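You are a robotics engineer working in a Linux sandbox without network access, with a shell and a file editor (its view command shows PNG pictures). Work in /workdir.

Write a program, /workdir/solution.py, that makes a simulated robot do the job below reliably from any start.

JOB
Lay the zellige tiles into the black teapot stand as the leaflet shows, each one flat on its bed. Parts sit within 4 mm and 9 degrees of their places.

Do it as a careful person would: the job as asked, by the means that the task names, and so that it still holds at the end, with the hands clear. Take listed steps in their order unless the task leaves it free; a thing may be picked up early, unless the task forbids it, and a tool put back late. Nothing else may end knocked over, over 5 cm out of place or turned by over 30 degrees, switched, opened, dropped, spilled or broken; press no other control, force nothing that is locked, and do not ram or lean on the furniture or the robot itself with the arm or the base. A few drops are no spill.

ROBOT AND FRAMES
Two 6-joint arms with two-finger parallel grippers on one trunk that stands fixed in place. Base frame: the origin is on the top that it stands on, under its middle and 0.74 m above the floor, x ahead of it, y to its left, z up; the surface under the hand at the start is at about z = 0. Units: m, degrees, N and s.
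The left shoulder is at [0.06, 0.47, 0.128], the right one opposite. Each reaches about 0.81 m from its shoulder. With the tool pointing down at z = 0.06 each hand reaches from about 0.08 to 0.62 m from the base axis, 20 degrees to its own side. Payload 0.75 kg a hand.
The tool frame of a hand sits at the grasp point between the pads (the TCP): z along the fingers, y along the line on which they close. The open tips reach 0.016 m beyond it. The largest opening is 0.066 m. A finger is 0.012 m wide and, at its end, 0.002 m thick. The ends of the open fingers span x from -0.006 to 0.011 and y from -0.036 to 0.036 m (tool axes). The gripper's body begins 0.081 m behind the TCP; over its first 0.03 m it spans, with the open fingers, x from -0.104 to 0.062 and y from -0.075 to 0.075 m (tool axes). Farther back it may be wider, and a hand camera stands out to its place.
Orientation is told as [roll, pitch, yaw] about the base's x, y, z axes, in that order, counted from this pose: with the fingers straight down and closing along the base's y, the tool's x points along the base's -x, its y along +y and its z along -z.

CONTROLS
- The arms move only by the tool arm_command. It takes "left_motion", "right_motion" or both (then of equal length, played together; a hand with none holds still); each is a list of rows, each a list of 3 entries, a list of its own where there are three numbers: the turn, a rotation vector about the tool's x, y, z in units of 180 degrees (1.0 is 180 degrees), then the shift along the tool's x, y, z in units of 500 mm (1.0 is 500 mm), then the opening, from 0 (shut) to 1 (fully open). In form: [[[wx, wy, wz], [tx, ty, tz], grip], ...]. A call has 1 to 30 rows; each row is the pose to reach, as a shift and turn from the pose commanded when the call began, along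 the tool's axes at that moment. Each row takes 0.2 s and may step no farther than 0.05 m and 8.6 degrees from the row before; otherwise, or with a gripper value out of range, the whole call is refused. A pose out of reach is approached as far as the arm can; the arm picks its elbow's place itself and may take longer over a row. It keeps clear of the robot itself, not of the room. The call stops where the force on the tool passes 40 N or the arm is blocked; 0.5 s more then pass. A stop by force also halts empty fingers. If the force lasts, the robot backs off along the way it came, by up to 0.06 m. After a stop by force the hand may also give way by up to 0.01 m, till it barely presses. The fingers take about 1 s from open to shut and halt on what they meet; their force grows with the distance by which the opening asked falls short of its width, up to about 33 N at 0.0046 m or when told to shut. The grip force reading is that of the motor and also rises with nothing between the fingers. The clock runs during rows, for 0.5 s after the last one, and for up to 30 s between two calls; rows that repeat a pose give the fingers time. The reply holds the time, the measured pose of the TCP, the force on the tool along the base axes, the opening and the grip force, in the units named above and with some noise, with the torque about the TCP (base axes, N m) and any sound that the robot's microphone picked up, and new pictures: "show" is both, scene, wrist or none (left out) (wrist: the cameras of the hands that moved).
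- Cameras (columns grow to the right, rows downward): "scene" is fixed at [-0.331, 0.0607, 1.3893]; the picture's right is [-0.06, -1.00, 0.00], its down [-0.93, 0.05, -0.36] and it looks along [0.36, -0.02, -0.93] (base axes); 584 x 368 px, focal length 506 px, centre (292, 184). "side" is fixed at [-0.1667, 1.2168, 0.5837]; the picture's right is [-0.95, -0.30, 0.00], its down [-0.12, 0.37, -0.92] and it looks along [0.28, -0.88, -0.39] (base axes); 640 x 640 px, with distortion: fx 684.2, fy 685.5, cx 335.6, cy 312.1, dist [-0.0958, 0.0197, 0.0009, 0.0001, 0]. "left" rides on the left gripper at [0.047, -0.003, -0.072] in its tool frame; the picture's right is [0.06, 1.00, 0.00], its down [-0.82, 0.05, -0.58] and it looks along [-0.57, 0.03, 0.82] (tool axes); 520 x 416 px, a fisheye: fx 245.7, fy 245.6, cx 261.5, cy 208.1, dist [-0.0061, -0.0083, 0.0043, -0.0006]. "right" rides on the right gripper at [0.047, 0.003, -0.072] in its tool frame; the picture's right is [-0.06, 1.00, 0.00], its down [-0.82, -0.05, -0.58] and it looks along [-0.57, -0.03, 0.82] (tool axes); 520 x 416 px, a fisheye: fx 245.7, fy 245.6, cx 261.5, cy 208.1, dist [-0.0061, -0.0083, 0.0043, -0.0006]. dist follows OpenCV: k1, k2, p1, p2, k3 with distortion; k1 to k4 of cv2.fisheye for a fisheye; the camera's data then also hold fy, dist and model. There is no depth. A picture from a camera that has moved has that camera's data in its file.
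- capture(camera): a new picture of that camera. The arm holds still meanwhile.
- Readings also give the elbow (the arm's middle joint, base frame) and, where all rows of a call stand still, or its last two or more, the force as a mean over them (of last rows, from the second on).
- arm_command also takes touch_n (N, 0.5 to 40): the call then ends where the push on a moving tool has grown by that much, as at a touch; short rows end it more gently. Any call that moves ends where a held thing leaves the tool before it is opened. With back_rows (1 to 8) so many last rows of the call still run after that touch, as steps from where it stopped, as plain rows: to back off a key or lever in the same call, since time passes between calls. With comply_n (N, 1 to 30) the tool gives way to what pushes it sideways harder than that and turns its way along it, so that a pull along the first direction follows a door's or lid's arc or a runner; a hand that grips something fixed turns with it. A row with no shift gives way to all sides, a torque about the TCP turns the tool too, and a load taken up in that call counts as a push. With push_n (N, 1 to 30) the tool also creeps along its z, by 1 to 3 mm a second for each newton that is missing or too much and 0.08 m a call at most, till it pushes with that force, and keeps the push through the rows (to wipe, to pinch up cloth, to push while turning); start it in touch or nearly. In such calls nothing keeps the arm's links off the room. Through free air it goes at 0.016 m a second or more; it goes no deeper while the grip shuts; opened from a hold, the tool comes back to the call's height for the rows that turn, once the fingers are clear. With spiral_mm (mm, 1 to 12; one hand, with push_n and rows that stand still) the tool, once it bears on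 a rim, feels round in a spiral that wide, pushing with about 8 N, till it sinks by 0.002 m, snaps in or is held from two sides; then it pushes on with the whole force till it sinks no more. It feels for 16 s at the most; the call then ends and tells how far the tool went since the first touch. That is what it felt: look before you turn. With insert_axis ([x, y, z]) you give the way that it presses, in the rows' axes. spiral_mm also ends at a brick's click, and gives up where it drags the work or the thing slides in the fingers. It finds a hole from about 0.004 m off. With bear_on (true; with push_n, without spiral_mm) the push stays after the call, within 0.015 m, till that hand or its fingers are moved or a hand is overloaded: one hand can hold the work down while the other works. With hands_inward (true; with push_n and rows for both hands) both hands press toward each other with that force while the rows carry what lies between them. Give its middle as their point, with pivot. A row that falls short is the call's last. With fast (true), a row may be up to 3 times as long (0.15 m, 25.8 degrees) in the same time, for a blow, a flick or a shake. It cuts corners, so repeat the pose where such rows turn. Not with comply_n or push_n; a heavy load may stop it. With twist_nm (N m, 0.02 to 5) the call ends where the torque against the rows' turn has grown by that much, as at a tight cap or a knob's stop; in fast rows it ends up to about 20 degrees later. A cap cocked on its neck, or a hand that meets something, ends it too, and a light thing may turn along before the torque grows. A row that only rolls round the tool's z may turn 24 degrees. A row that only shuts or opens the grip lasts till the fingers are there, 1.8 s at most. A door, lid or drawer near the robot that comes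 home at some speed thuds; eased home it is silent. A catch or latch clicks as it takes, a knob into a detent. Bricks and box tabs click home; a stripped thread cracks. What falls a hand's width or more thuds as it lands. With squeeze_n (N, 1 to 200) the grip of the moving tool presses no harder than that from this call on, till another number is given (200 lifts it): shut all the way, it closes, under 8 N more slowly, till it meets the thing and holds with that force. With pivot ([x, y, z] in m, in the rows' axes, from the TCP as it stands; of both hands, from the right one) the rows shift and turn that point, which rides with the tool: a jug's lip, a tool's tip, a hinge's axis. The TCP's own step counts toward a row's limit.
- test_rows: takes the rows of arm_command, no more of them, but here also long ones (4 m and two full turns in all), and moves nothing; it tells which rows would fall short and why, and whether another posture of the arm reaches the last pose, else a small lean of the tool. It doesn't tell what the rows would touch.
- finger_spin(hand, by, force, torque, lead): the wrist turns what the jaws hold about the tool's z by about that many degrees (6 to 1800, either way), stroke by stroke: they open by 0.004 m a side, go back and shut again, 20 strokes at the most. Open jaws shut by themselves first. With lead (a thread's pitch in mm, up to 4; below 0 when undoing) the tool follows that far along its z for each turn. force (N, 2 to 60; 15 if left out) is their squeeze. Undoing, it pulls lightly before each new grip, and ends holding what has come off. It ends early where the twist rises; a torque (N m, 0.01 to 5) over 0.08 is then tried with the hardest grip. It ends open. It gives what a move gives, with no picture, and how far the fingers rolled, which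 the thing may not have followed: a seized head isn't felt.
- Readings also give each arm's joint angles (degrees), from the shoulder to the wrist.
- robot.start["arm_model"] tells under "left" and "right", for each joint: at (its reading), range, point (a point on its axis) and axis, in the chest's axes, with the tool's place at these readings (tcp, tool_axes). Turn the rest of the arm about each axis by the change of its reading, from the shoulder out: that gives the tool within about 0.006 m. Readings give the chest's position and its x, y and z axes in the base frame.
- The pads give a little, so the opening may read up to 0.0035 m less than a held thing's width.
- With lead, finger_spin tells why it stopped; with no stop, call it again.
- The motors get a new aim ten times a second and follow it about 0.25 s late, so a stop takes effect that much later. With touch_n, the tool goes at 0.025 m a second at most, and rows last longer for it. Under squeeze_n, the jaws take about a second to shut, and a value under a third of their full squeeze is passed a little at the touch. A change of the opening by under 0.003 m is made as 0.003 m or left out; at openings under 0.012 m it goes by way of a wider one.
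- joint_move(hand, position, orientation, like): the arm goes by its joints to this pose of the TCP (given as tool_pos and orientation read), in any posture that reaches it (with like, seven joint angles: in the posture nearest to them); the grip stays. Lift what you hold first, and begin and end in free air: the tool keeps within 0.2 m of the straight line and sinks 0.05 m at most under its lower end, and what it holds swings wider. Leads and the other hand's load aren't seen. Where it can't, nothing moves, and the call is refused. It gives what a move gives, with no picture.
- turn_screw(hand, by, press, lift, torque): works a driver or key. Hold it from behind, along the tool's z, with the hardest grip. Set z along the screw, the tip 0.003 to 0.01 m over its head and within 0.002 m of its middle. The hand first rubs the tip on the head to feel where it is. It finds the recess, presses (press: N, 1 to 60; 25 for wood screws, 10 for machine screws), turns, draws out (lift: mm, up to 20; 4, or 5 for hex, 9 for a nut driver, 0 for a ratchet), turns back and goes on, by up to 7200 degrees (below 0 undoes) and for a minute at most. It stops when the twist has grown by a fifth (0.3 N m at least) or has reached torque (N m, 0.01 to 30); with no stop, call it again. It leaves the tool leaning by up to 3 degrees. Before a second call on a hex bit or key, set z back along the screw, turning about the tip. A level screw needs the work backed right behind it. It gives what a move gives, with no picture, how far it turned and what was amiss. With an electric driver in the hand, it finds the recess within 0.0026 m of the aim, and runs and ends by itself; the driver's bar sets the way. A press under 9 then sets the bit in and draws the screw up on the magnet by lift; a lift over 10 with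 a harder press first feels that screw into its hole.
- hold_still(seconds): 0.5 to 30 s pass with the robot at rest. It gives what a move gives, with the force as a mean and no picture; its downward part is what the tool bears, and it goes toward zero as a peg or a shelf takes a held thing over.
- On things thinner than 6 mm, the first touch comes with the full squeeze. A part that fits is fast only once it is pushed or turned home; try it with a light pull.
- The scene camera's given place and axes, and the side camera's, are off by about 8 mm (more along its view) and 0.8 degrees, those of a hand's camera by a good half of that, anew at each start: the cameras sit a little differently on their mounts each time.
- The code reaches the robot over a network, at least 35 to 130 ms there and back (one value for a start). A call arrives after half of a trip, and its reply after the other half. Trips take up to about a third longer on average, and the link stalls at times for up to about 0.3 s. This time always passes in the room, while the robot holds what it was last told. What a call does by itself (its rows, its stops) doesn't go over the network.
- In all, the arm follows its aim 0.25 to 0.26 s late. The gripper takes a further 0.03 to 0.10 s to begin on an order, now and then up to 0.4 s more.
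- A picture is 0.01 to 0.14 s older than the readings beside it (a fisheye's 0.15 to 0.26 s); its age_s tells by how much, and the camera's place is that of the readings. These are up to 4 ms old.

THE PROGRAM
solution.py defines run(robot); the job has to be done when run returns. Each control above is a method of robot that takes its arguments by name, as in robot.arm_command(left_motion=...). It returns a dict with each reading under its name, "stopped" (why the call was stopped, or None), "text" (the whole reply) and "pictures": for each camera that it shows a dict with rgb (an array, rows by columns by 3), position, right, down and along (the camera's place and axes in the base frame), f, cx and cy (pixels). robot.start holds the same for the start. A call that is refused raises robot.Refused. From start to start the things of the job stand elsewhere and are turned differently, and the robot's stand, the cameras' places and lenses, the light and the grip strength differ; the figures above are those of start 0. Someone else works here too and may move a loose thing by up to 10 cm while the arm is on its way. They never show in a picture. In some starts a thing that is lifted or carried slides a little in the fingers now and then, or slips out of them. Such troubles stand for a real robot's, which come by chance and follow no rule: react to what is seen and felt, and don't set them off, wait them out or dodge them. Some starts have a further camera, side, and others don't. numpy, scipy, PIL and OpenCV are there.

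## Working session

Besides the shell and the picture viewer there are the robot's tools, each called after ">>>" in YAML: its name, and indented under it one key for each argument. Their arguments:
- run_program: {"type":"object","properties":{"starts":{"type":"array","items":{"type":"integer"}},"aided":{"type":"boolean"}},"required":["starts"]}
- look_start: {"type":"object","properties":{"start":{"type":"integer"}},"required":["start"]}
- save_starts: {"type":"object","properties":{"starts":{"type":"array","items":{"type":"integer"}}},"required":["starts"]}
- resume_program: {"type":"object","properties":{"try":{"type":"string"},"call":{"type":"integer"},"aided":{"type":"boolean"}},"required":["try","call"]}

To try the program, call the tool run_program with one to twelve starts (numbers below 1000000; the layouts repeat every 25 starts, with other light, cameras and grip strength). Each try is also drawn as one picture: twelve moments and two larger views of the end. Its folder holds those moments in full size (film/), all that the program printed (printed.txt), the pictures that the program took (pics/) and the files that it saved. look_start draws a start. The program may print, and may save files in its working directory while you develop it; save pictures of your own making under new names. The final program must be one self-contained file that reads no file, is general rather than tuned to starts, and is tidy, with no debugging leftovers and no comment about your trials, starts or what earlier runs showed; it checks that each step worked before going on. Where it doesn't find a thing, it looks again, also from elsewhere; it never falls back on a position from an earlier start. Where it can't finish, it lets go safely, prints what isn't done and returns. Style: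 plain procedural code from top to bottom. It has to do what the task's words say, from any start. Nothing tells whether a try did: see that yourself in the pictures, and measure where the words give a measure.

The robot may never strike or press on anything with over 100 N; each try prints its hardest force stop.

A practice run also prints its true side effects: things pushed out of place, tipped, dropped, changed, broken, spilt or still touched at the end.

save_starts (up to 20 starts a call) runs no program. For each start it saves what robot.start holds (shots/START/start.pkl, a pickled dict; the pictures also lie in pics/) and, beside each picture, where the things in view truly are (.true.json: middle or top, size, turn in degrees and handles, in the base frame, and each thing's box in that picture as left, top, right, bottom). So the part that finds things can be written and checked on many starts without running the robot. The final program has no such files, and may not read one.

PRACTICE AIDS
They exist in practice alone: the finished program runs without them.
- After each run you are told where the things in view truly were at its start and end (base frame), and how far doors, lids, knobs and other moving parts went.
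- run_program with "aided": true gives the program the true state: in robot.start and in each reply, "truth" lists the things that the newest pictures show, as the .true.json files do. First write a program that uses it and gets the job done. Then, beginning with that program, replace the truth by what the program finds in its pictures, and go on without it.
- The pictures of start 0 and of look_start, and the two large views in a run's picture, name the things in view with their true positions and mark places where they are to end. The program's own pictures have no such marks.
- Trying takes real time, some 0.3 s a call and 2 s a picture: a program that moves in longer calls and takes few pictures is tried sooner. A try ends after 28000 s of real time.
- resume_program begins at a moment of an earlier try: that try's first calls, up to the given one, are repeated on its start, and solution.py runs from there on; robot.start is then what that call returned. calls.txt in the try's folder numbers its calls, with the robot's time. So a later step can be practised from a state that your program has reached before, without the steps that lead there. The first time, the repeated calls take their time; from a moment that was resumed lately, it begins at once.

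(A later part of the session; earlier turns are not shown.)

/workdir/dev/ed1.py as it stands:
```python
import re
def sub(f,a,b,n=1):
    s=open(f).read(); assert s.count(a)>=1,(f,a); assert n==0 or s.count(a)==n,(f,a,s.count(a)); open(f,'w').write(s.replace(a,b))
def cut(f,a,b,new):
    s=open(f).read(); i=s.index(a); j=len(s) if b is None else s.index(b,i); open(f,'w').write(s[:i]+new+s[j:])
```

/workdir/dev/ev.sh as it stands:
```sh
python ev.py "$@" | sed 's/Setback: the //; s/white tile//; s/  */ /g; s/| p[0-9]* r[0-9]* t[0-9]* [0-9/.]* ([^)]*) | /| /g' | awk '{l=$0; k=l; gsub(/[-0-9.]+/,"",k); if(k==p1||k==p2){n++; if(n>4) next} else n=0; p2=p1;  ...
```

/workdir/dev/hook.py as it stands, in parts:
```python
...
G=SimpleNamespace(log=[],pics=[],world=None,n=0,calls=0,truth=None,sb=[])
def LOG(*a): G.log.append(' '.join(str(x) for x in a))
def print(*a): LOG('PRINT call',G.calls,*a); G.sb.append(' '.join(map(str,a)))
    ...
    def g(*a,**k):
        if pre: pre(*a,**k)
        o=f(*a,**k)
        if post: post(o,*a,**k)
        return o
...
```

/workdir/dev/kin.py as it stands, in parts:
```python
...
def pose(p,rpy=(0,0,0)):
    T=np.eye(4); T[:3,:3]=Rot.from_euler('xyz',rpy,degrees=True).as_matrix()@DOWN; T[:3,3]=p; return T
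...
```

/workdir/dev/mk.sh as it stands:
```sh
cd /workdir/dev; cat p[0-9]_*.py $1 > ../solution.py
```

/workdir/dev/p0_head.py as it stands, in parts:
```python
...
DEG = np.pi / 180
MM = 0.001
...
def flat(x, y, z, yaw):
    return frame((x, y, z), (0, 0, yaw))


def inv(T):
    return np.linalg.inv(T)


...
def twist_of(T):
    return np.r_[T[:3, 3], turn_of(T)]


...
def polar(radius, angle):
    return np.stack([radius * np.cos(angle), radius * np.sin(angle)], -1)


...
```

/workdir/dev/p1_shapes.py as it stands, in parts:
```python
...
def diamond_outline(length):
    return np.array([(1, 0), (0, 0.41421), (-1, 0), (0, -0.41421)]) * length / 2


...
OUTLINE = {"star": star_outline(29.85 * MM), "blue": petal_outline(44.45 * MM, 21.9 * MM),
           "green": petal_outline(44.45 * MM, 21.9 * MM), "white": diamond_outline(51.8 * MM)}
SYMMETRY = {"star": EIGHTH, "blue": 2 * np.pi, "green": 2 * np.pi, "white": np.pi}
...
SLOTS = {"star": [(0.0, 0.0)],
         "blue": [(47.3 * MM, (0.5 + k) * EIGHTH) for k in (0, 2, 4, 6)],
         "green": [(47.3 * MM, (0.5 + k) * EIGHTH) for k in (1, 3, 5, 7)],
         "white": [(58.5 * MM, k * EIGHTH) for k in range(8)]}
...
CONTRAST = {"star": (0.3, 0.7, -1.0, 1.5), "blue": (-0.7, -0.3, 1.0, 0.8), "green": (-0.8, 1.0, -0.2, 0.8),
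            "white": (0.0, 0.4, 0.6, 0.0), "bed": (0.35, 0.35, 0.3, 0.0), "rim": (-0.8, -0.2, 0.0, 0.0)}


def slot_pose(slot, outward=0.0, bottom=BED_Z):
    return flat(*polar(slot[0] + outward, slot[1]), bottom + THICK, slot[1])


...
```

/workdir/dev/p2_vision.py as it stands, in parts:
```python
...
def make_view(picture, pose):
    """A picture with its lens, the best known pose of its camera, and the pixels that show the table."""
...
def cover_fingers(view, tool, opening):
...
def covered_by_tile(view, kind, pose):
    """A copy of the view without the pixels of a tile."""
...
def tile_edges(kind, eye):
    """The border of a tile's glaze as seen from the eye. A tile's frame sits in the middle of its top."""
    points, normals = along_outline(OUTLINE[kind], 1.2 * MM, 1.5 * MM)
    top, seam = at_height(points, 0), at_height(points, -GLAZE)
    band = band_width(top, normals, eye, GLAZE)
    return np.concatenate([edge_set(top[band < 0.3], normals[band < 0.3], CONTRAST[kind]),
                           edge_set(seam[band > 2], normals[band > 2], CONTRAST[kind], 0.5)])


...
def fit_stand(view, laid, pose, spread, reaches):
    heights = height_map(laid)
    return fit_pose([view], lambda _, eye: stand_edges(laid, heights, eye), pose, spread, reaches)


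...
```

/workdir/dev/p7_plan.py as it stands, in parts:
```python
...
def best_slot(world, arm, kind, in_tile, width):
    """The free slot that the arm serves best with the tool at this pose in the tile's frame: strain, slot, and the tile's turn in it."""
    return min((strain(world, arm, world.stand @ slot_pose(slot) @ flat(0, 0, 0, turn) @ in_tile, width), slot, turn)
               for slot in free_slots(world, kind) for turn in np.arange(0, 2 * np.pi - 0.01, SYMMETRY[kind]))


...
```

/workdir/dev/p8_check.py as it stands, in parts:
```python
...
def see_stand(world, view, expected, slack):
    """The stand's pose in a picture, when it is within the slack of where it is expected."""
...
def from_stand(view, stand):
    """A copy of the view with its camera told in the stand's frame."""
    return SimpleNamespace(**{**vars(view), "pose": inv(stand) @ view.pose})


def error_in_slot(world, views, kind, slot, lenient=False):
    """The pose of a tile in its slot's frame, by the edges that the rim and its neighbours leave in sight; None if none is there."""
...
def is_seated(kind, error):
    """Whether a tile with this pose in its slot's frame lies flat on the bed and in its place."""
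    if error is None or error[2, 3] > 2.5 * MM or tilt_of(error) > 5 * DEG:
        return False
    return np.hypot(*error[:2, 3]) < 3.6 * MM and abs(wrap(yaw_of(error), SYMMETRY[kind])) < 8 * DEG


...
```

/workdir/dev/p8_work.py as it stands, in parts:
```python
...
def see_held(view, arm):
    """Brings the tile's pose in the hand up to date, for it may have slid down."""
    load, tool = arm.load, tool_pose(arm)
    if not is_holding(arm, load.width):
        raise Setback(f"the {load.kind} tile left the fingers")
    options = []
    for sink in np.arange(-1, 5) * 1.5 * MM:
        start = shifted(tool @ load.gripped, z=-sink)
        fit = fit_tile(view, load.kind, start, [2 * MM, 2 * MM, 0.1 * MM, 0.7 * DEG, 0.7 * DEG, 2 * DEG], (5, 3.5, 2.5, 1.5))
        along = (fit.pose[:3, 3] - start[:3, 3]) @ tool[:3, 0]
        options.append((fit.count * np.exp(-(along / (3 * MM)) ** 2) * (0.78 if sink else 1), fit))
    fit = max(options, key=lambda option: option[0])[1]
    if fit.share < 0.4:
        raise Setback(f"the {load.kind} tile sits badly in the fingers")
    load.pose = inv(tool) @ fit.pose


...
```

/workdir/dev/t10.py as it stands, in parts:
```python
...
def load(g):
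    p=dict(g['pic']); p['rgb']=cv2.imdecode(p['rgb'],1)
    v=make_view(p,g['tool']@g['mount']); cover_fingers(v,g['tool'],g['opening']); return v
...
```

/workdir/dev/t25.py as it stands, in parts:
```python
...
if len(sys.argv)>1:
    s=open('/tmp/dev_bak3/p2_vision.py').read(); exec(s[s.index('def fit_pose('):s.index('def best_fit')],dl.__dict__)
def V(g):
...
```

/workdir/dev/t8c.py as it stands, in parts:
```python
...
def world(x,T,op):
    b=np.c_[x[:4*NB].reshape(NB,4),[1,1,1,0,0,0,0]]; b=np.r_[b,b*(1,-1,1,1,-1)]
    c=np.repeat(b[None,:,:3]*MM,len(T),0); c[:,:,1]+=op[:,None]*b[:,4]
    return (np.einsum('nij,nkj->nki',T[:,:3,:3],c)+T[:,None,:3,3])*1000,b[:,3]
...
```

```bash
cd /workdir/dev; cat > t32.py <<'EOF'
from dl import *
import dl,re
rows=[]
for d in sorted(sum((glob.glob('../runs/'+p) for p in sys.argv[2:]),[])):
    try: P=pickle.load(open(d+'/pics.pkl','rb'))
    except Exception: continue
    for l in open(d+'/log.txt'):
        m=re.match(r'  pic (\d+)',l)
        if m: i=int(m.group(1))
        m=re.match(r' SEATED 1 (\w+) (\w+) (\d+) .*\] \S+ \d+ \w\((\S+),(\S+),(\S+)d,z(\d+),t(\d+)\)',l)
        if not m: continue
        kind=m.group(2); slot=min(SLOTS[kind],key=lambda s:abs(s[1]/DEG-int(m.group(3)))); g=P[i]
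        p=dict(g['pic']); p['rgb']=cv2.imdecode(p['rgb'],1); v=make_view(p,g['tool']@g['mount']); cover_fingers(v,g['tool'],g['opening'])
        w=SimpleNamespace(laid=g['laid']); S=g['fits'][0][0][0]
        try: S=see_stand(w,covered_by_tile(v,kind,S@slot_pose(slot)),S,3*MM)
        except Setback: print('no stand',d,i); continue
        last=[]; f0=dl.fit_pose
        def spy(*a,**k): o=f0(*a,**k); last.append(o); return o
        dl.fit_pose=spy; e=error_in_slot(w,[from_stand(v,S)],kind,slot); dl.fit_pose=f0
        t=twist_of(inv(slot_pose(slot))@last[-1].pose)
        rows.append((f'{d[8:]}:{i}',kind,is_seated(kind,e),last[-1].share,last[-1].count,t[0]*1000,t[1]*1000,t[2]*1000,*[float(m.group(k)) for k in range(4,9)]))
for k in OUTLINE:
    A=np.array([r[2:] for r in rows if r[1]==k],float); good=(A[:,9]<27)&(A[:,10]<4)&(np.hypot(A[:,6],A[:,7])<4)
    print(k,len(A),'good',good.sum(),'false alarms',(good&(A[:,0]==0)).sum(),'missed',(~good&(A[:,0]==1)).sum(),'share',np.percentile(A[good,1],[0,2,10,50]),'err mean',(A[good,3:5]-A[good,6:8]).mean(0),'sd',(A[good,3:5]-A[good,6:8]).std(0),'true max',np.sort(np.hypot(A[good,6],A[good,7]))[-4:],'true mean',A[good,6:8].mean(0),'sd',A[good,6:8].std(0))
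for r in rows:
    if r[11]>=27 or r[12]>=4 or np.hypot(r[8],r[9])>=4 or not r[2]: print('  ',r[:3],np.array(r[3:]))
EOF
export OMP_NUM_THREADS=1; python t32.py x '029_*' '020_*' '026_*' '027_*' '025_*' > o1.txt; cat > e.py <<'EOF'
from ed1 import *
sub('p1_shapes.py','diamond_outline(51.8 * MM)','diamond_outline(51.4 * MM)')
sub('p1_shapes.py','''"white": (0.0, 0.4, 0.6, 0.0), "bed": (0.35, 0.35, 0.3, 0.0), "rim": (-0.8, -0.2, 0.0, 0.0)}''','''"white": (0.0, 0.4, 0.6, 0.0), "bed": (0.35, 0.35, 0.3, 0.0), "rim": (-0.8, -0.2, 0.0, 0.0)}
# The same for a glaze against the clay below it. Brightness will not do for white, since it also falls from a top to its shaded side.
SEAM_CONTRAST = {**CONTRAST, "white": (-0.85, 0.0, 1.0, 0.0)}''')
sub('p2_vision.py','normals[band > 2], CONTRAST[kind], 0.5)])','normals[band > 2], SEAM_CONTRAST[kind], 0.3)])')
sub('p8_work.py','for sink in np.arange(-1, 5) * 1.5 * MM:','for sink in np.arange(-2, 5) * 1.5 * MM:')
sub('p8_work.py','[2 * MM, 2 * MM, 0.1 * MM, 0.7 * DEG','[2 * MM, 2 * MM, 0.8 * MM, 0.7 * DEG')
EOF
python e.py; cat o1.txt; echo; python t32.py x '029_*' '020_*' '026_*' '027_*' '025_*'
```

```text
star 41 good 41 false alarms 0 missed 0 share [0.83 0.84 0.85 0.89] err mean [-0.06 -0.05] sd [0.38 0.41] true max [2.   2.   2.24 3.01] true mean [ 0.11 -0.07] sd [0.71 0.9 ]
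blue 124 good 124 false alarms 0 missed 0 share [0.75 0.87 0.89 0.97] err mean [-0.21 -0.09] sd [0.49 0.43] true max [2.42 2.45 2.69 2.83] true mean [-0.06  0.17] sd [0.89 0.84]
green 124 good 124 false alarms 0 missed 0 share [0.77 0.81 0.89 0.98] err mean [ 0.12 -0.03] sd [0.52 0.47] true max [2.56 2.59 2.83 2.92] true mean [-0.18 -0.03] sd [0.85 0.96]
white 240 good 238 false alarms 11 missed 1 share [0.58 0.61 0.83 0.94] err mean [-0.01  0.04] sd [0.68 0.66] true max [2.69 2.79 3.2  3.2 ] true mean [ 0.06 -0.  ] sd [1.06 0.84]
   ('020_start15:98', 'white', False) [ 0.6  55.74 -1.09  0.33 -0.16  0.5   1.   -1.   25.    0.  ]
   ('020_start15:128', 'white', False) [ 0.66 61.24 -1.76  0.24 -0.32  0.5   1.    0.   25.    0.  ]
   ('020_start3:119', 'white', False) [ 0.62 58.14 -1.32 -0.68 -0.2   0.   -1.    2.   25.    0.  ]
   ('025_start30:176', 'white', False) [ 0.64 59.66 -1.3  -0.2  -0.35  0.2  -2.    0.   25.    0.  ]
   ('025_start30:268', 'white', False) [ 0.68 63.53 -1.19 -0.19 -0.11  1.8   0.7  -1.   25.    0.  ]
   ('026_start43:156', 'white', False) [ 0.58 54.08 -0.22  0.16 -0.22  1.5   0.    0.   25.    0.  ]
   ('026_start43:168', 'white', False) [ 0.61 57.61 -1.68  0.43 -0.19  0.2   1.7  -0.   25.    0.  ]
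   ('027_start36:209', 'white', False) [ 0.65 61.03 -1.72 -0.07 -0.22  0.5  -1.2   2.   25.    0.  ]
   ('027_start58:252', 'white', np.True_) [  0.93  61.64  -1.6    0.6   -0.29  54.6  -29.7  -87.     8.     0.  ]
   ('029_start100:102', 'white', False) [ 0.6  56.45 -1.03  0.09 -0.11  0.5  -1.   -1.   25.    0.  ]
   ('029_start101:106', 'white', False) [ 0.59 53.13 -0.29 -0.17 -0.18  0.6  -1.1   1.   25.    0.  ]
   ('029_start103:134', 'white', False) [ 0.67 61.88 -1.53 -0.26 -0.31  0.1  -1.3   2.   25.    0.  ]
   ('029_start104:124', 'white', False) [ 0.5  33.01  0.63  1.48 -0.16 -4.5   3.    0.   25.    0.  ]

star 41 good 41 false alarms 0 missed 0 share [0.89 0.9  0.9  0.93] err mean [-0.06 -0.05] sd [0.38 0.4 ] true max [2.   2.   2.24 3.01] true mean [ 0.11 -0.07] sd [0.71 0.9 ]
blue 124 good 124 false alarms 0 missed 0 share [0.78 0.89 0.92 0.97] err mean [-0.2  -0.09] sd [0.49 0.43] true max [2.42 2.45 2.69 2.83] true mean [-0.06  0.17] sd [0.89 0.84]
green 124 good 124 false alarms 0 missed 0 share [0.82 0.85 0.92 0.98] err mean [ 0.13 -0.03] sd [0.52 0.47] true max [2.56 2.59 2.83 2.92] true mean [-0.18 -0.03] sd [0.85 0.96]
white 240 good 238 false alarms 0 missed 1 share [0.79 0.84 0.88 0.91] err mean [0.06 0.02] sd [0.53 0.62] true max [2.69 2.79 3.2  3.2 ] true mean [ 0.06 -0.  ] sd [1.06 0.84]
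   ('027_start58:252', 'white', np.True_) [  0.94  62.33  -1.54   0.65  -0.27  54.6  -29.7  -87.     8.     0.  ]
   ('029_start104:124', 'white', False) [ 0.53 35.28  0.63  1.5  -0.13 -4.5   3.    0.   25.    0.  ]
```

```bash
cd /workdir/dev; cat > t33.py <<'EOF'
from dl import *
import dl,re,functools
rows=[]
for d in sorted(sum((glob.glob('../runs/'+p) for p in sys.argv[1:]),[])):
    try: P=pickle.load(open(d+'/pics.pkl','rb'))
    except Exception: continue
    @functools.lru_cache(8)
    def view(i):
        g=P[i]; p=dict(g['pic']); p['rgb']=cv2.imdecode(p['rgb'],1); v=make_view(p,g['tool']@g['mount']); cover_fingers(v,g['tool'],g['opening'])
        f=fit_stand(v,list(g['laid'].values()),g['stand'],[3*MM]*3+[.7*DEG]*3,(6,4,2.5,1.5))
        return from_stand(v,f.pose if f.share>.45 else g['stand'])
    for l in open(d+'/log.txt'):
        m=re.match(r'  pic (\d+)',l)
        if m: i=int(m.group(1))
        m=re.match(r' SEATED ([36]) (\w+) (white) (\d+) .*\] (\S+) \d+ \w\((\S+),(\S+),(\S+)d,z(\d+),t(\d+)\) *$',l)
        if not m: continue
        n=int(m.group(1)); T=[float(m.group(k)) for k in range(6,11)]
        if np.hypot(*T[:2])>20: continue
        good=T[3]<27 and T[4]<4 and np.hypot(*T[:2])<4
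        if good and n==3 and i%2: continue
        kind=m.group(3); slot=min(SLOTS[kind],key=lambda s:abs(s[1]/DEG-int(m.group(4)))); g=P[i]
        w=SimpleNamespace(laid=g['laid'])
        last=[]; f0=dl.fit_pose
        def spy(*a,**k): o=f0(*a,**k); last.append(o); return o
        vs=[view(j) for j in range(i-n+1,i+1)]
        dl.fit_pose=spy; e=error_in_slot(w,vs,kind,slot); dl.fit_pose=f0
        t=twist_of(inv(slot_pose(slot))@last[-1].pose)
        rows.append((f'{d[8:]}:{i}',n,good,bool(is_seated(kind,e)),last[-1].share,float(m.group(5)),*t[:3]*1000,np.hypot(*t[3:5])/DEG,*T))
for n in(3,6):
    A=np.array([r[2:] for r in rows if r[1]==n],float); g=A[:,0]>0
    print(n,'good',g.sum(),'alarms',(A[g,1]==0).sum(),'share',np.percentile(A[g,2],[0,5,50]),'old',np.percentile(A[g,3],[0,5,50]),'z',np.percentile(A[g,6],[0,50,100]),'tilt',np.percentile(A[g,7],[50,95,100]),'xy sd',(A[g,4:6]-A[g,8:10]).std(0),(A[g,4:6]-A[g,8:10]).mean(0),'| bad',(~g).sum(),'missed',A[~g,1].sum())
for r in rows:
    if r[2]!=r[3] or (not r[2] and r[4]>.55): print(r[:4],np.array(r[4:]).round(2))
EOF
export OMP_NUM_THREADS=1; python t33.py '029_*' '026_*' '027_*' '025_*' '024_*' '023_*'
```

```text
3 good 195 alarms 1 share [0.67 0.87 0.99] old [0.57 0.88 0.98] z [-2.67 -0.61  1.  ] tilt [1.2  2.28 3.21] xy sd [0.62 0.64] [ 0.12 -0.11] | bad 0 missed 0.0
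6 good 11 alarms 0 share [0.78 0.79 0.9 ] old [0.74 0.76 0.89] z [-0.63 -0.29  0.16] tilt [0.88 2.51 2.61] xy sd [0.5  0.43] [ 0.2  -0.38] | bad 81 missed 0.0
('026_start59:177', 6, False, False) [ 0.58  0.59  3.98 -1.92 -0.08  5.03  5.5   0.   -8.   29.   40.  ]
('027_start58:192', 3, np.True_, False) [ 0.67  0.57 -1.12 -1.01  1.    1.17 -0.5  -1.    0.   25.    0.  ]
('029_start104:131', 6, np.False_, False) [ 0.76  0.78 -4.19  3.55 -0.37  1.92 -4.5   3.    0.   25.    0.  ]
```

```bash
cd /workdir/dev; cat inject.py mki.sh; sed -n 1,200p p8_xfetch.py | grep -n "def drag" 
```

```text
# ======== dev: injected drops
MODE='__MODE__'
G.rng=None; G.drops=0; G.last_dropped=-1
class Done(BaseException): pass
_lay=lay
def lay(world,arm):
    if G.rng is None: G.rng=np.random.default_rng(int(abs(world.robot.start['left_tool_pos'][0]*1e4+world.robot.start['right_tool_pos'][1]*1e5)))
    rng,load=G.rng,arm.load
    if MODE=='star':
        if G.drops>=5: _lay(world,arm); inspect(world); raise Done()
    elif MODE in('slot','white'):
        if load.kind!='white' or G.last_dropped==len(world.laid): return _lay(world,arm)
    elif G.last_dropped==len(world.laid) or rng.random()>(0.5 if load.kind=='white' else 0.35) or G.drops>=7: return _lay(world,arm)
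    G.drops+=1; G.last_dropped=len(world.laid)
    for _ in range(300):
        u=rng.random()*(MODE!='slot' and rng.random()>.3)
        if u<0.25:
            free=[s for s in SLOTS[load.kind] if s not in world.laid]; slot=free[rng.integers(len(free))]
            goal=world.stand@slot_pose(slot,(12*rng.random()-3*(MODE=='slot'))*MM,(48-8*(MODE=='slot'))*MM)@flat(0,rng.normal()*2*MM,0,rng.normal()*.1)@inv(load.pose)
        else:
            p=world.stand[:2,3]+polar(0.125*np.sqrt(rng.random()) if u<.6 else rng.uniform(.098,.125),rng.random()*6.28)
            goal=flat(*p,0.066+0.015*rng.random(),rng.random()*6.28)@inv(load.pose)
        way=goal[:2,3]-tool_pose(arm)[:2,3]; way/=np.linalg.norm(way)
        if all(strain(world,arm,shifted(goal,*(d*way)),load.width)<2 for d in (-.09,0,.05)): break
    world.task=(arm,goal); LOG('INJECT',load.kind,'r',round(gap(goal,world.stand)*1000))
    if rng.random()<0.3 or MODE=='slot': travel(world,arm,goal); arm.grip=min(1,(load.width+0.014)/0.066); play(arm,[arm.aim]*3)
    else:
        travel(world,arm,shifted(goal,*(-0.09*way)))
        aims=rows_between(arm,arm.aim,aim_for(arm,joints_for(arm,shifted(goal,*(0.05*way)))),32*MM)
        rows=as_rows(arm,aims); k=max(0,round(len(aims)*0.09/0.14)-1)
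        for r in rows[arm.name+'_motion'][k:]: r[2]=min(1,(load.width+0.014)/0.066)
        arm.grip=r[2]
        take_readings(arm,arm.robot.arm_command(**rows)); arm.aim=aims[-1]
        if arm.reply['stopped']: arm.aim=arm.q-(arm.lag_rising+arm.lag_falling)/2
    arm.load=None; world.handled_at[load.kind]=tips_of(tool_pose(arm))[:2]
    raise Setback('injected')
_run0=_run
PATIENCE=600
def _run(robot):
    try: _run0(robot)
    except Done: pass
cd /workdir/dev; sed "s/__MODE__/$1/" inject.py | cat hook.py - > hook2.py; sh mk.sh hook2.py
88:def drag(world, kind, pose, end, top=None):
```

```bash
cd /workdir/dev; cat > shift.py <<'EOF'

# ======== dev: injected shifts
G.rng=None; G.off=None; G.last_dropped=-1; G.drops=0
_lay=lay
def lay(world,arm):
    if G.rng is None: G.rng=np.random.default_rng(int(abs(world.robot.start['left_tool_pos'][0]*1e4+world.robot.start['right_tool_pos'][1]*1e5)))
    rng,load=G.rng,arm.load; G.off=None
    if G.last_dropped<len(world.laid) and rng.random()<{'star':.5,'blue':.25,'green':.25,'white':.4}[load.kind] and G.drops<6:
        G.drops+=1; G.last_dropped=len(world.laid)
        _,slot,turn=best_slot(world,arm,load.kind,inv(load.pose),load.width)
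        a=rng.random()*6.28 if load.kind=='star' else np.pi+rng.uniform(-1,1)*(1.2 if load.kind=='blue' else .6)
        d=polar(rng.uniform(4.2,5.5)*MM,a); LOG('INJECT',load.kind,d*1000)
        G.off=inv(flat(0,0,0,turn))@inv(flat(*d,0,0))@flat(0,0,0,turn)
    try: return _lay(world,arm)
    finally: G.off=None
_sh=see_held
def see_held(view,arm):
    _sh(view,arm)
    if G.off is not None: arm.load.pose=arm.load.pose@G.off
PATIENCE=600
EOF
cat hook.py shift.py > hook2.py; sh mk.sh hook2.py
```

```text
(no output)
```

>>> run_program:
  starts: [112,113,114,115,116,117]
  aided: true

```text
start 112: the program ran to its end; ended at 2565 s after 1563 calls; force stops 0; side effects: none; picture: runs/030_start112/film.png
truly, at the start (base frame, m): teapot stand middle [0.312, 0.076, 0.013], turned -86.0 degrees; star tile middle [0.156, -0.103, 0.008], turned 27.0 degrees; petal tile middle [0.346, 0.284, 0.008], turned 179.0 degrees; diamond tile middle [0.181, 0.446, 0.008], turned -49.0 degrees; diamond tile middle [0.509, 0.353, 0.008], turned 170.0 degrees; petal tile middle [0.442, 0.564, 0.008], turned 88.0 degrees; diamond tile middle [0.349, -0.093, 0.008], turned -68.0 degrees; diamond tile middle [0.517, -0.199, 0.008], turned -155.0 degrees; diamond tile middle [0.417, 0.323, 0.008], turned 6.0 degrees; petal tile middle [0.09, -0.258, 0.008], turned -113.0 degrees; diamond tile middle [0.308, 0.603, 0.008], turned 75.0 degrees; petal tile middle [0.291, 0.367, 0.008], turned -116.0 degrees; diamond tile middle [0.509, -0.256, 0.008], turned 165.0 degrees; diamond tile middle [0.12, 0.088, 0.008], turned -164.0 degrees; petal tile middle [0.239, -0.339, 0.008], turned 130.0 degrees; petal tile middle [0.318, -0.456, 0.008], turned 36.0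 degrees
truly, at the end (base frame, m): teapot stand middle [0.312, 0.075, 0.013], turned -86.0 degrees; star tile middle [0.314, 0.078, 0.025], turned -176.0 degrees; petal tile middle [0.27, 0.056, 0.028], turned -139.0 degrees; diamond tile middle [0.351, 0.119, 0.025], turned -130.0 degrees; diamond tile middle [0.368, 0.08, 0.025], turned 5.0 degrees; petal tile middle [0.358, 0.061, 0.025], turned -18.0 degrees; diamond tile middle [0.253, 0.072, 0.025], turned 7.0 degrees; diamond tile middle [0.356, 0.037, 0.025], turned -41.0 degrees; diamond tile middle [0.308, 0.134, 0.025], turned -87.0 degrees; petal tile middle [0.328, 0.122, 0.025], turned 72.0 degrees; diamond tile middle [0.269, 0.114, 0.025], turned -41.0 degrees; petal tile middle [0.356, 0.097, 0.025], turned 27.0 degrees; diamond tile middle [0.275, 0.03, 0.025], turned -138.0 degrees; diamond tile middle [0.317, 0.017, 0.025], turned -87.0 degrees; petal tile middle [0.3, 0.03, 0.025], turned -109.0 degrees; petal tile middle [0.334, 0.032, 0.025], turned -64.0 degrees
laid 16 cpu 206 setbacks 7

start 113: the program ran to its end; ended at 1152 s after 799 calls; force stops 0; side effects: none; picture: runs/030_start113/film.png
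truly, at the start (base frame, m): teapot stand middle [0.333, -0.002, 0.013], turned -73.0 degrees; star tile middle [0.142, 0.1, 0.008], turned 68.0 degrees; petal tile middle [0.247, 0.256, 0.008], turned -106.0 degrees; diamond tile middle [0.152, 0.306, 0.008], turned 28.0 degrees; diamond tile middle [0.324, 0.256, 0.008], turned 13.0 degrees; petal tile middle [0.076, 0.18, 0.008], turned -164.0 degrees; diamond tile middle [0.358, -0.35, 0.008], turned -107.0 degrees; diamond tile middle [0.079, -0.345, 0.008], turned 152.0 degrees; diamond tile middle [0.466, 0.225, 0.008], turned 27.0 degrees; petal tile middle [0.13, -0.003, 0.008], turned 107.0 degrees; diamond tile middle [0.184, 0.212, 0.008], turned 165.0 degrees; petal tile middle [0.548, 0.407, 0.008], turned 126.0 degrees; diamond tile middle [0.319, -0.184, 0.008], turned -174.0 degrees; diamond tile middle [0.194, -0.322, 0.008], turned -115.0 degrees; petal tile middle [0.3, -0.322, 0.008], turned -28.0 degrees; petal tile middle [0.226, -0.198, 0.008], turned -79.0 degrees
truly, at the end (base frame, m): teapot stand middle [0.333, -0.002, 0.013], turned -73.0 degrees; star tile middle [0.333, -0.002, 0.025], turned 104.0 degrees; petal tile middle [0.298, -0.034, 0.025], turned -140.0 degrees; diamond tile middle [0.361, 0.05, 0.025], turned 62.0 degrees; diamond tile middle [0.285, 0.023, 0.025], turned -29.0 degrees; petal tile middle [0.286, 0.002, 0.025], turned 174.0 degrees; diamond tile middle [0.306, -0.054, 0.025], turned -117.0 degrees; diamond tile middle [0.386, -0.03, 0.025], turned 151.0 degrees; diamond tile middle [0.389, 0.015, 0.025], turned -163.0 degrees; petal tile middle [0.338, 0.044, 0.025], turned 85.0 degrees; diamond tile middle [0.316, 0.055, 0.025], turned 107.0 degrees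; petal tile middle [0.362, -0.04, 0.025], turned -51.0 degrees; diamond tile middle [0.278, -0.018, 0.025], turned -164.0 degrees; diamond tile middle [0.35, -0.059, 0.025], turned -73.0 degrees; petal tile middle [0.328, -0.049, 0.025], turned -94.0 degrees; petal tile middle [0.371, 0.028, 0.025], turned 41.0 degrees
laid 17 cpu 57 setbacks 6

start 114: the program ran to its end; ended at 1941 s after 1250 calls; force stops 0; side effects: none; picture: runs/030_start114/film.png
truly, at the start (base frame, m): teapot stand middle [0.228, -0.001, 0.013], turned -168.0 degrees; star tile middle [0.033, -0.322, 0.008], turned -24.0 degrees; petal tile middle [0.323, 0.193, 0.008], turned 138.0 degrees; diamond tile middle [0.333, 0.373, 0.008], turned -94.0 degrees; diamond tile middle [0.396, -0.02, 0.008], turned -91.0 degrees; petal tile middle [0.475, 0.414, 0.008], turned -44.0 degrees; diamond tile middle [0.208, -0.178, 0.008], turned 102.0 degrees; diamond tile middle [0.364, -0.199, 0.008], turned -86.0 degrees; diamond tile middle [0.194, 0.299, 0.008], turned 128.0 degrees; petal tile middle [0.15, -0.216, 0.008], turned 177.0 degrees; diamond tile middle [0.207, 0.188, 0.008], turned 19.0 degrees; petal tile middle [0.255, 0.614, 0.008], turned -37.0 degrees; diamond tile middle [0.052, 0.085, 0.008], turned -57.0 degrees; diamond tile middle [-0.035, -0.106, 0.008], turned 9.0 degrees; petal tile middle [0.284, -0.357, 0.008], turned -59.0 degrees; petal tile middle [0.243, -0.259, 0.008], turned 70.0 degrees
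truly, at the end (base frame, m): teapot stand middle [0.228, -0.001, 0.013], turned -168.0 degrees; star tile middle [0.228, 0.003, 0.025], turned -33.0 degrees; petal tile middle [0.199, 0.039, 0.025], turned 125.0 degrees; diamond tile middle [0.196, -0.048, 0.025], turned -122.0 degrees; diamond tile middle [0.284, 0.012, 0.025], turned -169.0 degrees; petal tile middle [0.273, -0.009, 0.025], turned -11.0 degrees; diamond tile middle [0.238, -0.057, 0.025], turned 102.0 degrees; diamond tile middle [0.215, 0.054, 0.025], turned -78.0 degrees; diamond tile middle [0.275, -0.03, 0.025], turned 146.0 degrees; petal tile middle [0.181, 0.007, 0.025], turned 171.0 degrees; diamond tile middle [0.181, 0.028, 0.025], turned -32.0 degrees; petal tile middle [0.251, -0.04, 0.025], turned -55.0 degrees; diamond tile middle [0.26, 0.047, 0.025], turned -125.0 degrees; diamond tile middle [-0.053, -0.057, 0.008], turned -1.0 degrees; petal tile middle [0.236, 0.047, 0.025], turned 80.0 degrees; petal tile middle [0.267, 0.027, 0.025], turned 33.0 degrees
laid 16 cpu 86 setbacks 9

start 115: the program ran to its end; ended at 1476 s after 1006 calls; force stops 0; side effects: none; picture: runs/030_start115/film.png
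truly, at the start (base frame, m): teapot stand middle [0.285, 0.1, 0.013], turned -90.0 degrees; star tile middle [0.092, -0.265, 0.008], turned -31.0 degrees; petal tile middle [0.378, 0.476, 0.008], turned -174.0 degrees; diamond tile middle [0.295, 0.371, 0.008], turned 3.0 degrees; diamond tile middle [0.212, 0.363, 0.008], turned -129.0 degrees; petal tile middle [0.415, 0.263, 0.008], turned 172.0 degrees; diamond tile middle [0.381, -0.276, 0.008], turned -43.0 degrees; diamond tile middle [0.108, 0.093, 0.008], turned -95.0 degrees; diamond tile middle [0.242, 0.423, 0.008], turned 11.0 degrees; petal tile middle [0.515, -0.171, 0.008], turned 93.0 degrees; diamond tile middle [0.105, 0.271, 0.008], turned 77.0 degrees; petal tile middle [0.313, 0.447, 0.008], turned -83.0 degrees; diamond tile middle [0.385, -0.159, 0.008], turned -45.0 degrees; diamond tile middle [0.401, -0.045, 0.008], turned 149.0 degrees; petal tile middle [0.343, -0.357, 0.008], turned -171.0 degrees; petal tile middle [0.221, -0.064, 0.008], turned -47.0 degrees
truly, at the end (base frame, m): teapot stand middle [0.285, 0.1, 0.013], turned -90.0 degrees; star tile middle [0.286, 0.1, 0.025], turned -94.0 degrees; petal tile middle [0.267, 0.144, 0.025], turned 112.0 degrees; diamond tile middle [0.244, 0.141, 0.025], turned -45.0 degrees; diamond tile middle [0.344, 0.099, 0.025], turned 1.0 degrees; petal tile middle [0.329, 0.081, 0.025], turned -22.0 degrees; diamond tile middle [0.245, 0.059, 0.025], turned 46.0 degrees; diamond tile middle [0.286, 0.042, 0.025], turned -90.0 degrees; diamond tile middle [0.329, 0.057, 0.025], turned -45.0 degrees; petal tile middle [0.304, 0.143, 0.025], turned 69.0 degrees; diamond tile middle [0.287, 0.157, 0.025], turned 90.0 degrees; petal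 tile middle [0.33, 0.119, 0.025], turned 22.0 degrees; diamond tile middle [0.227, 0.102, 0.025], turned 0.0 degrees; diamond tile middle [0.327, 0.142, 0.025], turned -133.0 degrees; petal tile middle [0.267, 0.056, 0.025], turned -111.0 degrees; petal tile middle [0.303, 0.055, 0.025], turned -67.0 degrees
laid 17 cpu 88 setbacks 6

start 116: the program ran to its end; ended at 1939 s after 1345 calls; force stops 0; side effects: none; picture: runs/030_start116/film.png
truly, at the start (base frame, m): teapot stand middle [0.272, -0.129, 0.013], turned -84.0 degrees; star tile middle [0.464, -0.245, 0.008], turned -64.0 degrees; petal tile middle [0.129, 0.074, 0.008], turned 93.0 degrees; diamond tile middle [0.078, 0.115, 0.008], turned -108.0 degrees; diamond tile middle [0.362, 0.041, 0.008], turned -180.0 degrees; petal tile middle [0.144, 0.35, 0.008], turned 0.0 degrees; diamond tile middle [0.32, -0.525, 0.008], turned 84.0 degrees; diamond tile middle [0.055, -0.104, 0.008], turned 100.0 degrees; diamond tile middle [0.197, 0.063, 0.008], turned 170.0 degrees; petal tile middle [0.217, -0.597, 0.008], turned 131.0 degrees; diamond tile middle [0.316, 0.189, 0.008], turned -80.0 degrees; petal tile middle [0.313, 0.285, 0.008], turned 125.0 degrees; diamond tile middle [0.468, 0.005, 0.008], turned 158.0 degrees; diamond tile middle [0.427, -0.478, 0.008], turned 92.0 degrees; petal tile middle [0.273, -0.442, 0.008], turned -33.0 degrees; petal tile middle [0.469, -0.352, 0.008], turned -12.0 degrees
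truly, at the end (base frame, m): teapot stand middle [0.272, -0.129, 0.013], turned -84.0 degrees; star tile middle [0.272, -0.13, 0.025], turned -39.0 degrees; petal tile middle [0.314, -0.107, 0.025], turned 32.0 degrees; diamond tile middle [0.212, -0.136, 0.025], turned -175.0 degrees; diamond tile middle [0.279, -0.188, 0.025], turned -84.0 degrees; petal tile middle [0.227, -0.117, 0.025], turned 162.0 degrees; diamond tile middle [0.331, -0.123, 0.025], turned -175.0 degrees; diamond tile middle [0.268, -0.07, 0.025], turned 96.0 degrees; diamond tile middle [0.238, -0.172, 0.025], turned -132.0 degrees; petal tile middle [0.26, -0.174, 0.025], turned -107.0 degrees; diamond tile middle [0.23, -0.092, 0.025], turned -40.0 degrees; petal tile middle [0.253, -0.087, 0.025], turned 119.0 degrees; diamond tile middle [0.319, -0.167, 0.025], turned 140.0 degrees; diamond tile middle [0.31, -0.084, 0.025], turned -131.0 degrees; petal tile middle [0.316, -0.143, 0.025], turned -18.0 degrees; petal tile middle [0.229, -0.152, 0.025], turned -152.0 degrees
laid 17 cpu 139 setbacks 6

start 117: the program ran to its end; ended at 1097 s after 771 calls; force stops 0; side effects: none; picture: runs/030_start117/film.png
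truly, at the start (base frame, m): teapot stand middle [0.286, -0.106, 0.013], turned -90.0 degrees; star tile middle [0.237, -0.541, 0.008], turned 38.0 degrees; petal tile middle [0.483, 0.27, 0.008], turned 144.0 degrees; diamond tile middle [0.347, -0.28, 0.008], turned -103.0 degrees; diamond tile middle [0.246, 0.053, 0.008], turned 130.0 degrees; petal tile middle [0.365, 0.405, 0.008], turned 53.0 degrees; diamond tile middle [0.523, -0.424, 0.008], turned 114.0 degrees; diamond tile middle [0.106, -0.099, 0.008], turned 5.0 degrees; diamond tile middle [0.235, 0.135, 0.008], turned -40.0 degrees; petal tile middle [0.225, -0.259, 0.008], turned 174.0 degrees; diamond tile middle [0.342, 0.08, 0.008], turned 32.0 degrees; petal tile middle [0.275, 0.355, 0.008], turned -10.0 degrees; diamond tile middle [0.425, -0.034, 0.008], turned -108.0 degrees; diamond tile middle [0.456, -0.24, 0.008], turned -167.0 degrees; petal tile middle [0.375, -0.534, 0.008], turned -19.0 degrees; petal tile middle [0.243, -0.453, 0.008], turned -126.0 degrees
truly, at the end (base frame, m): teapot stand middle [0.286, -0.106, 0.013], turned -90.0 degrees; star tile middle [0.287, -0.106, 0.025], turned 90.0 degrees; petal tile middle [0.27, -0.062, 0.025], turned 113.0 degrees; diamond tile middle [0.289, -0.049, 0.025], turned -90.0 degrees; diamond tile middle [0.287, -0.165, 0.025], turned 90.0 degrees; petal tile middle [0.245, -0.089, 0.025], turned 157.0 degrees; diamond tile middle [0.345, -0.105, 0.025], turned 179.0 degrees; diamond tile middle [0.246, -0.147, 0.025], turned 45.0 degrees; diamond tile middle [0.244, -0.063, 0.025], turned -44.0 degrees; petal tile middle [0.27, -0.148, 0.025], turned -112.0 degrees; diamond tile middle [0.326, -0.146, 0.025], turned -48.0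 degrees; petal tile middle [0.304, -0.15, 0.025], turned -69.0 degrees; diamond tile middle [0.229, -0.105, 0.025], turned 180.0 degrees; diamond tile middle [0.328, -0.065, 0.025], turned -135.0 degrees; petal tile middle [0.306, -0.064, 0.025], turned 68.0 degrees; petal tile middle [0.332, -0.087, 0.025], turned 23.0 degrees
laid 17 cpu 56 setbacks 3
```

```bash
cd /workdir/dev; sh ev.sh '030_*' | cut -c1-480; for s in 112 113 114 115 116 117; do grep INSPECTED ../runs/030_start$s/log.txt | tail -1 | sed 's/,z25,t0//g' | cut -c1-420; done
```

```text
== 030_start112

INJ blue [-3.8 -3.9]
 !c146 blue tile does not seem to be seated. | p44 r44 t0 3509/0.76 (T0 e1) F[2.9 w 22 tool 18 slant 18] o21.0 | p53 r5 t1 8565/0.74 (T0 e1) F[0.1 w 50 tool 1 slant 1] o50.6
INJ blue [-2.5 3.7]
 !c327 blue tile does not seem to be seated. | p81 r45 t0 3367/0.72 (T0 e0) F[1.3 w 22 tool 12 slant 12] o21.0 o21.0 o21.0
INJ white [-4.4 -1.8]
 !c688 does not seem to be seated. | p143 r53 t1 2330/0.80 (T0 e1) F[None] PRESS home [ 0.1 -4.2] | p158 r45 t1 4145/0.85 (T0 e1) F[None] PRESS home [ 2.4 -3. ]
INJ white [-5.2 -0.5]
 !c846 does not seem to be seated. | p180 r52 t1 2335/0.79 (T0 e1) F[None] PRESS home [-2.2 -7.2] | p186 r55 t2 2349/0.76 (T0 e1) F[None] PRESS home [-1.7 0.3] | p192 r55 t2 2318/0.76 (T0 e0) F[None] PRESS home [-6.5 -1.1]
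 !c1039 is not where it was.
INJ white [-4.2 0.7]
INJ white [-4.4 -0.5]
 !c1151 left arm did not get there: out of reach. | p249 r47 t67 3477/0.86 (T73 e1) F[None] PRESS out [-23.7 -7.9] | p255 r46 t74 3343/0.86 (T79 e1) F[None] PRESS out [-23.7 -8. ] | p261 r46 t91 3341/0.90 (T92 e2) F[None] PRESS out [-23.7 -7.8] | p267 r45 t85 3154/0.80 (T90 e1) F[None] PRESS out [-23.9 -7.2] | p273 r45 t90 3308/0.89 (T90 e2) F[None] PRESS out [-23.9 -7.2] | p279 r45 t90 3295/0.88 (T90 e2) F[None] PRESS out [-23.9 -7.2] | p285 r46 t90 3629/0.93 (T93 e2) F[None
 !c1563 Not done; tiles that are not laid: 1 blue
== 030_start113

INJ blue [-3.9 2.1]
 !c130 blue tile does not seem to be seated. | p39 r44 t1 4317/0.91 (T0 e1) F[1.0 w 22 tool 1 slant 1] o21.0
INJ green [-5. 1.1]
INJ white [-4.6 1.5]
 !c511 does not seem to be seated. | p110 r54 t0 2209/0.78 (T0 e0) F[None] PRESS home [-4.5 0.8]
INJ white [-4.2 0.9]
 !c664 is not where it was.
 !c734 right arm has no clear way.
 !c737 right arm has no clear way.
 !c799 All tiles are laid and seated.
== 030_start114

INJ star [-4.3 0.2]
 !c120 star tile does not seem to be seated. | p38 r4 t1 10797/0.92 (T0 e1) F[0.0 w 50 tool 0 slant 0] o50.2
INJ green [-4.6 0.2]
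INJ green [-4. 1.6]
 !c461 green tile does not seem to be seated. | p102 r44 t2 4575/0.96 (T0 e0) F[5.6 w 22 tool 24 slant 22] o21.1 | p111 r47 t5 4414/0.91 (T0 e40) F[6.6 w 22 tool 13 slant 14] o21.3
INJ white [-4.1 2.5]
INJ white [-4.4 -2.7]
INJ white [-3.8 -2.3]
 !c876 could not be made out.
 !c885 right arm has no clear way.
 !c1006 right arm has no clear way.
 !c1015 right arm has no clear way.
 !c1023 right arm has no clear way.
 !c1031 right arm has no clear way.
 !c1250 Not done; tiles that are not laid: 1 white
== 030_start115

INJ green [-4.6 1.9]
 !c414 green tile does not seem to be seated. | p90 r44 t1 3919/0.85 (T0 e1) F[5.4 w 22 tool 18 slant 17] o20.9
INJ white [-5.3 -0.3]
 !c521 does not seem to be seated. | p112 r52 t1 2359/0.81 (T0 e1) F[None] PRESS home [-0.3 -5.9]
INJ white [-4.3 -1. ]
 !c612 does not seem to be seated. | p134 r53 t1 2289/0.79 (T0 e0) F[None] PRESS home [-0.6 3.1] | p140 r52 t4 2273/0.79 (T0 e1) F[None] PRESS home [0.5 8.2]
INJ white [-4.3 2.4]
 !c733 does not seem to be seated. | p162 r54 t2 2360/0.80 (T0 e0) F[None] PRESS home [-2.9 4.4]
 !c853 could not be made out.
 !c1006 All tiles are laid and seated.
== 030_start116

INJ blue [-5.4 -0. ]
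 !c155 blue tile does not seem to be seated. | p43 r43 t1 3883/0.84 (T0 e3) F[1.0 w 22 tool 0 slant 0] o20.8 | p52 r6 t0 9859/0.86 (T0 e1) F[0.0 w 50 tool 0 slant 0] o50.2
INJ blue [-5.3 -0. ]
 !c437 blue tile does not go down into its slot. | p92 r42 t2 4027/0.85 (T0 e43) F[1.0 w 22 tool 2 slant 1] o21.1 | p98 r6 t0 9001/0.79 (T0 e1) F[0.0 w 50 tool 0 slant 0] o50.6
INJ green [-4.2 1.4]
INJ white [-4.3 0.3]
 !c788 does not seem to be seated. | p158 r55 t1 2350/0.79 (T0 e0) F[None] PRESS home [-0.4 5. ]
INJ white [-4.5 2.5]
 !c881 does not seem to be seated. | p180 r53 t1 2247/0.77 (T0 e2) F[None] PRESS home [-3.5 -1.3]
INJ white [-4.8 -0.5]
 !c1055 does not seem to be seated. | p220 r54 t1 2379/0.81 (T0 e1) F[None] PRESS home [-2.4 4. ] | p226 r55 t6 2202/0.74 (T0 e1) F[None] PRESS home [-2.7 1.8] | p232 r56 t4 2114/0.71 (T0 e2) F[None] PRESS home [-7.5 -1.2] | p238 r57 t2 2272/0.74 (T0 e1) F[None] PRESS home [-7.2 -1.4] o18.2
 !c1345 All tiles are laid and seated.
== 030_start117

INJ blue [-2.4 -3.6]
INJ green [-3.9 2.1]
INJ white [-4.8 -2.7]
 !c416 does not seem to be seated. | p89 r53 t2 1965/0.69 (T0 e1) F[None] PRESS home [-2.9 5.6] o18.5
INJ white [-4.9 0.3]
 !c703 does not seem to be seated. | p149 r54 t1 2269/0.78 (T0 e2) F[None] PRESS home [ 1.7 -2.1]
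 !c771 All tiles are laid and seated.
INSPECTED 16 s(1.2,2.9,3d) p(-2.1,0.9,-7d,z29,t73) d(0.3,-0.6,1d) d(-2.3,1.1,1d) p(0.8,1.3,1d) d(-3.4,-0.8,1d) d(-0.4,0.2,0d) d(0.6,-0.1,-1d) p(2.0,0.7,1d) d(0.2,-2.0,0d) p(1.9,0.1,2d) d(-0.3,1.6,-7d) d(-0.2,1.9,-1d) p(-0.8,2.9,-0d) p(1.0,0.5,-0d)
INSPECTED 17 s(0.0,0.0,-3d) p(0.1,2.4,1d) d(0.6,-0.3,-0d) d(-4.4,0.5,-1d) p(-0.1,0.5,-1d) d(0.1,0.6,1d) d(1.4,0.2,-1d) d(0.0,-0.1,0d) p(-1.0,-0.6,0d) d(1.0,-0.4,0d) p(0.5,-1.8,-0d) d(-1.2,-0.8,-1d) d(1.0,-0.4,0d) p(-0.0,-0.5,2d) p(1.1,-1.0,1d)
INSPECTED 7 s(2.9,-0.6,1d) p(1.0,-0.4,1d) p(1.4,0.9,2d) p(-0.1,1.6,0d) p(0.4,0.7,0d) p(0.7,1.0,0d)
INSPECTED 17 s(1.0,0.0,-4d) p(0.2,-0.2,-0d) d(-0.5,-0.0,0d) d(0.5,-1.0,1d) p(0.6,-0.7,1d) d(-1.2,0.7,1d) d(-0.5,1.0,0d) d(3.0,0.7,0d) p(-0.3,-1.1,2d) d(-1.5,-2.0,0d) p(1.5,0.3,-0d) d(-0.5,-2.0,0d) d(0.9,-0.0,2d) p(0.2,0.2,2d) p(1.2,-0.6,0d)
INSPECTED 17 s(-0.1,-1.0,0d) p(0.1,-0.7,3d) d(1.9,0.7,-1d) d(0.9,0.8,0d) p(-0.7,1.3,-2d) d(0.8,-0.2,-1d) d(0.6,-2.2,0d) d(-3.7,0.6,-3d) p(-0.7,1.3,-0d) d(-2.6,-2.3,-1d) p(-1.3,-3.3,1d) d(1.9,0.0,-1d) d(0.4,-1.2,-2d) p(-1.1,-0.9,-1d) p(1.5,-0.3,-0d)
INSPECTED 17 s(1.0,0.0,0d) p(-0.5,-2.1,1d) d(-1.5,-3.0,0d) d(0.5,1.0,0d) p(-2.9,-0.0,-0d) d(0.5,1.0,-1d) d(-1.2,0.7,0d) d(1.6,-0.7,1d) p(-2.4,1.3,1d) d(-1.9,0.0,-3d) p(0.2,-0.2,-2d) d(-1.5,-1.0,0d) d(0.2,-0.7,0d) p(-0.8,-2.4,1d) p(2.5,-0.0,1d)
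```

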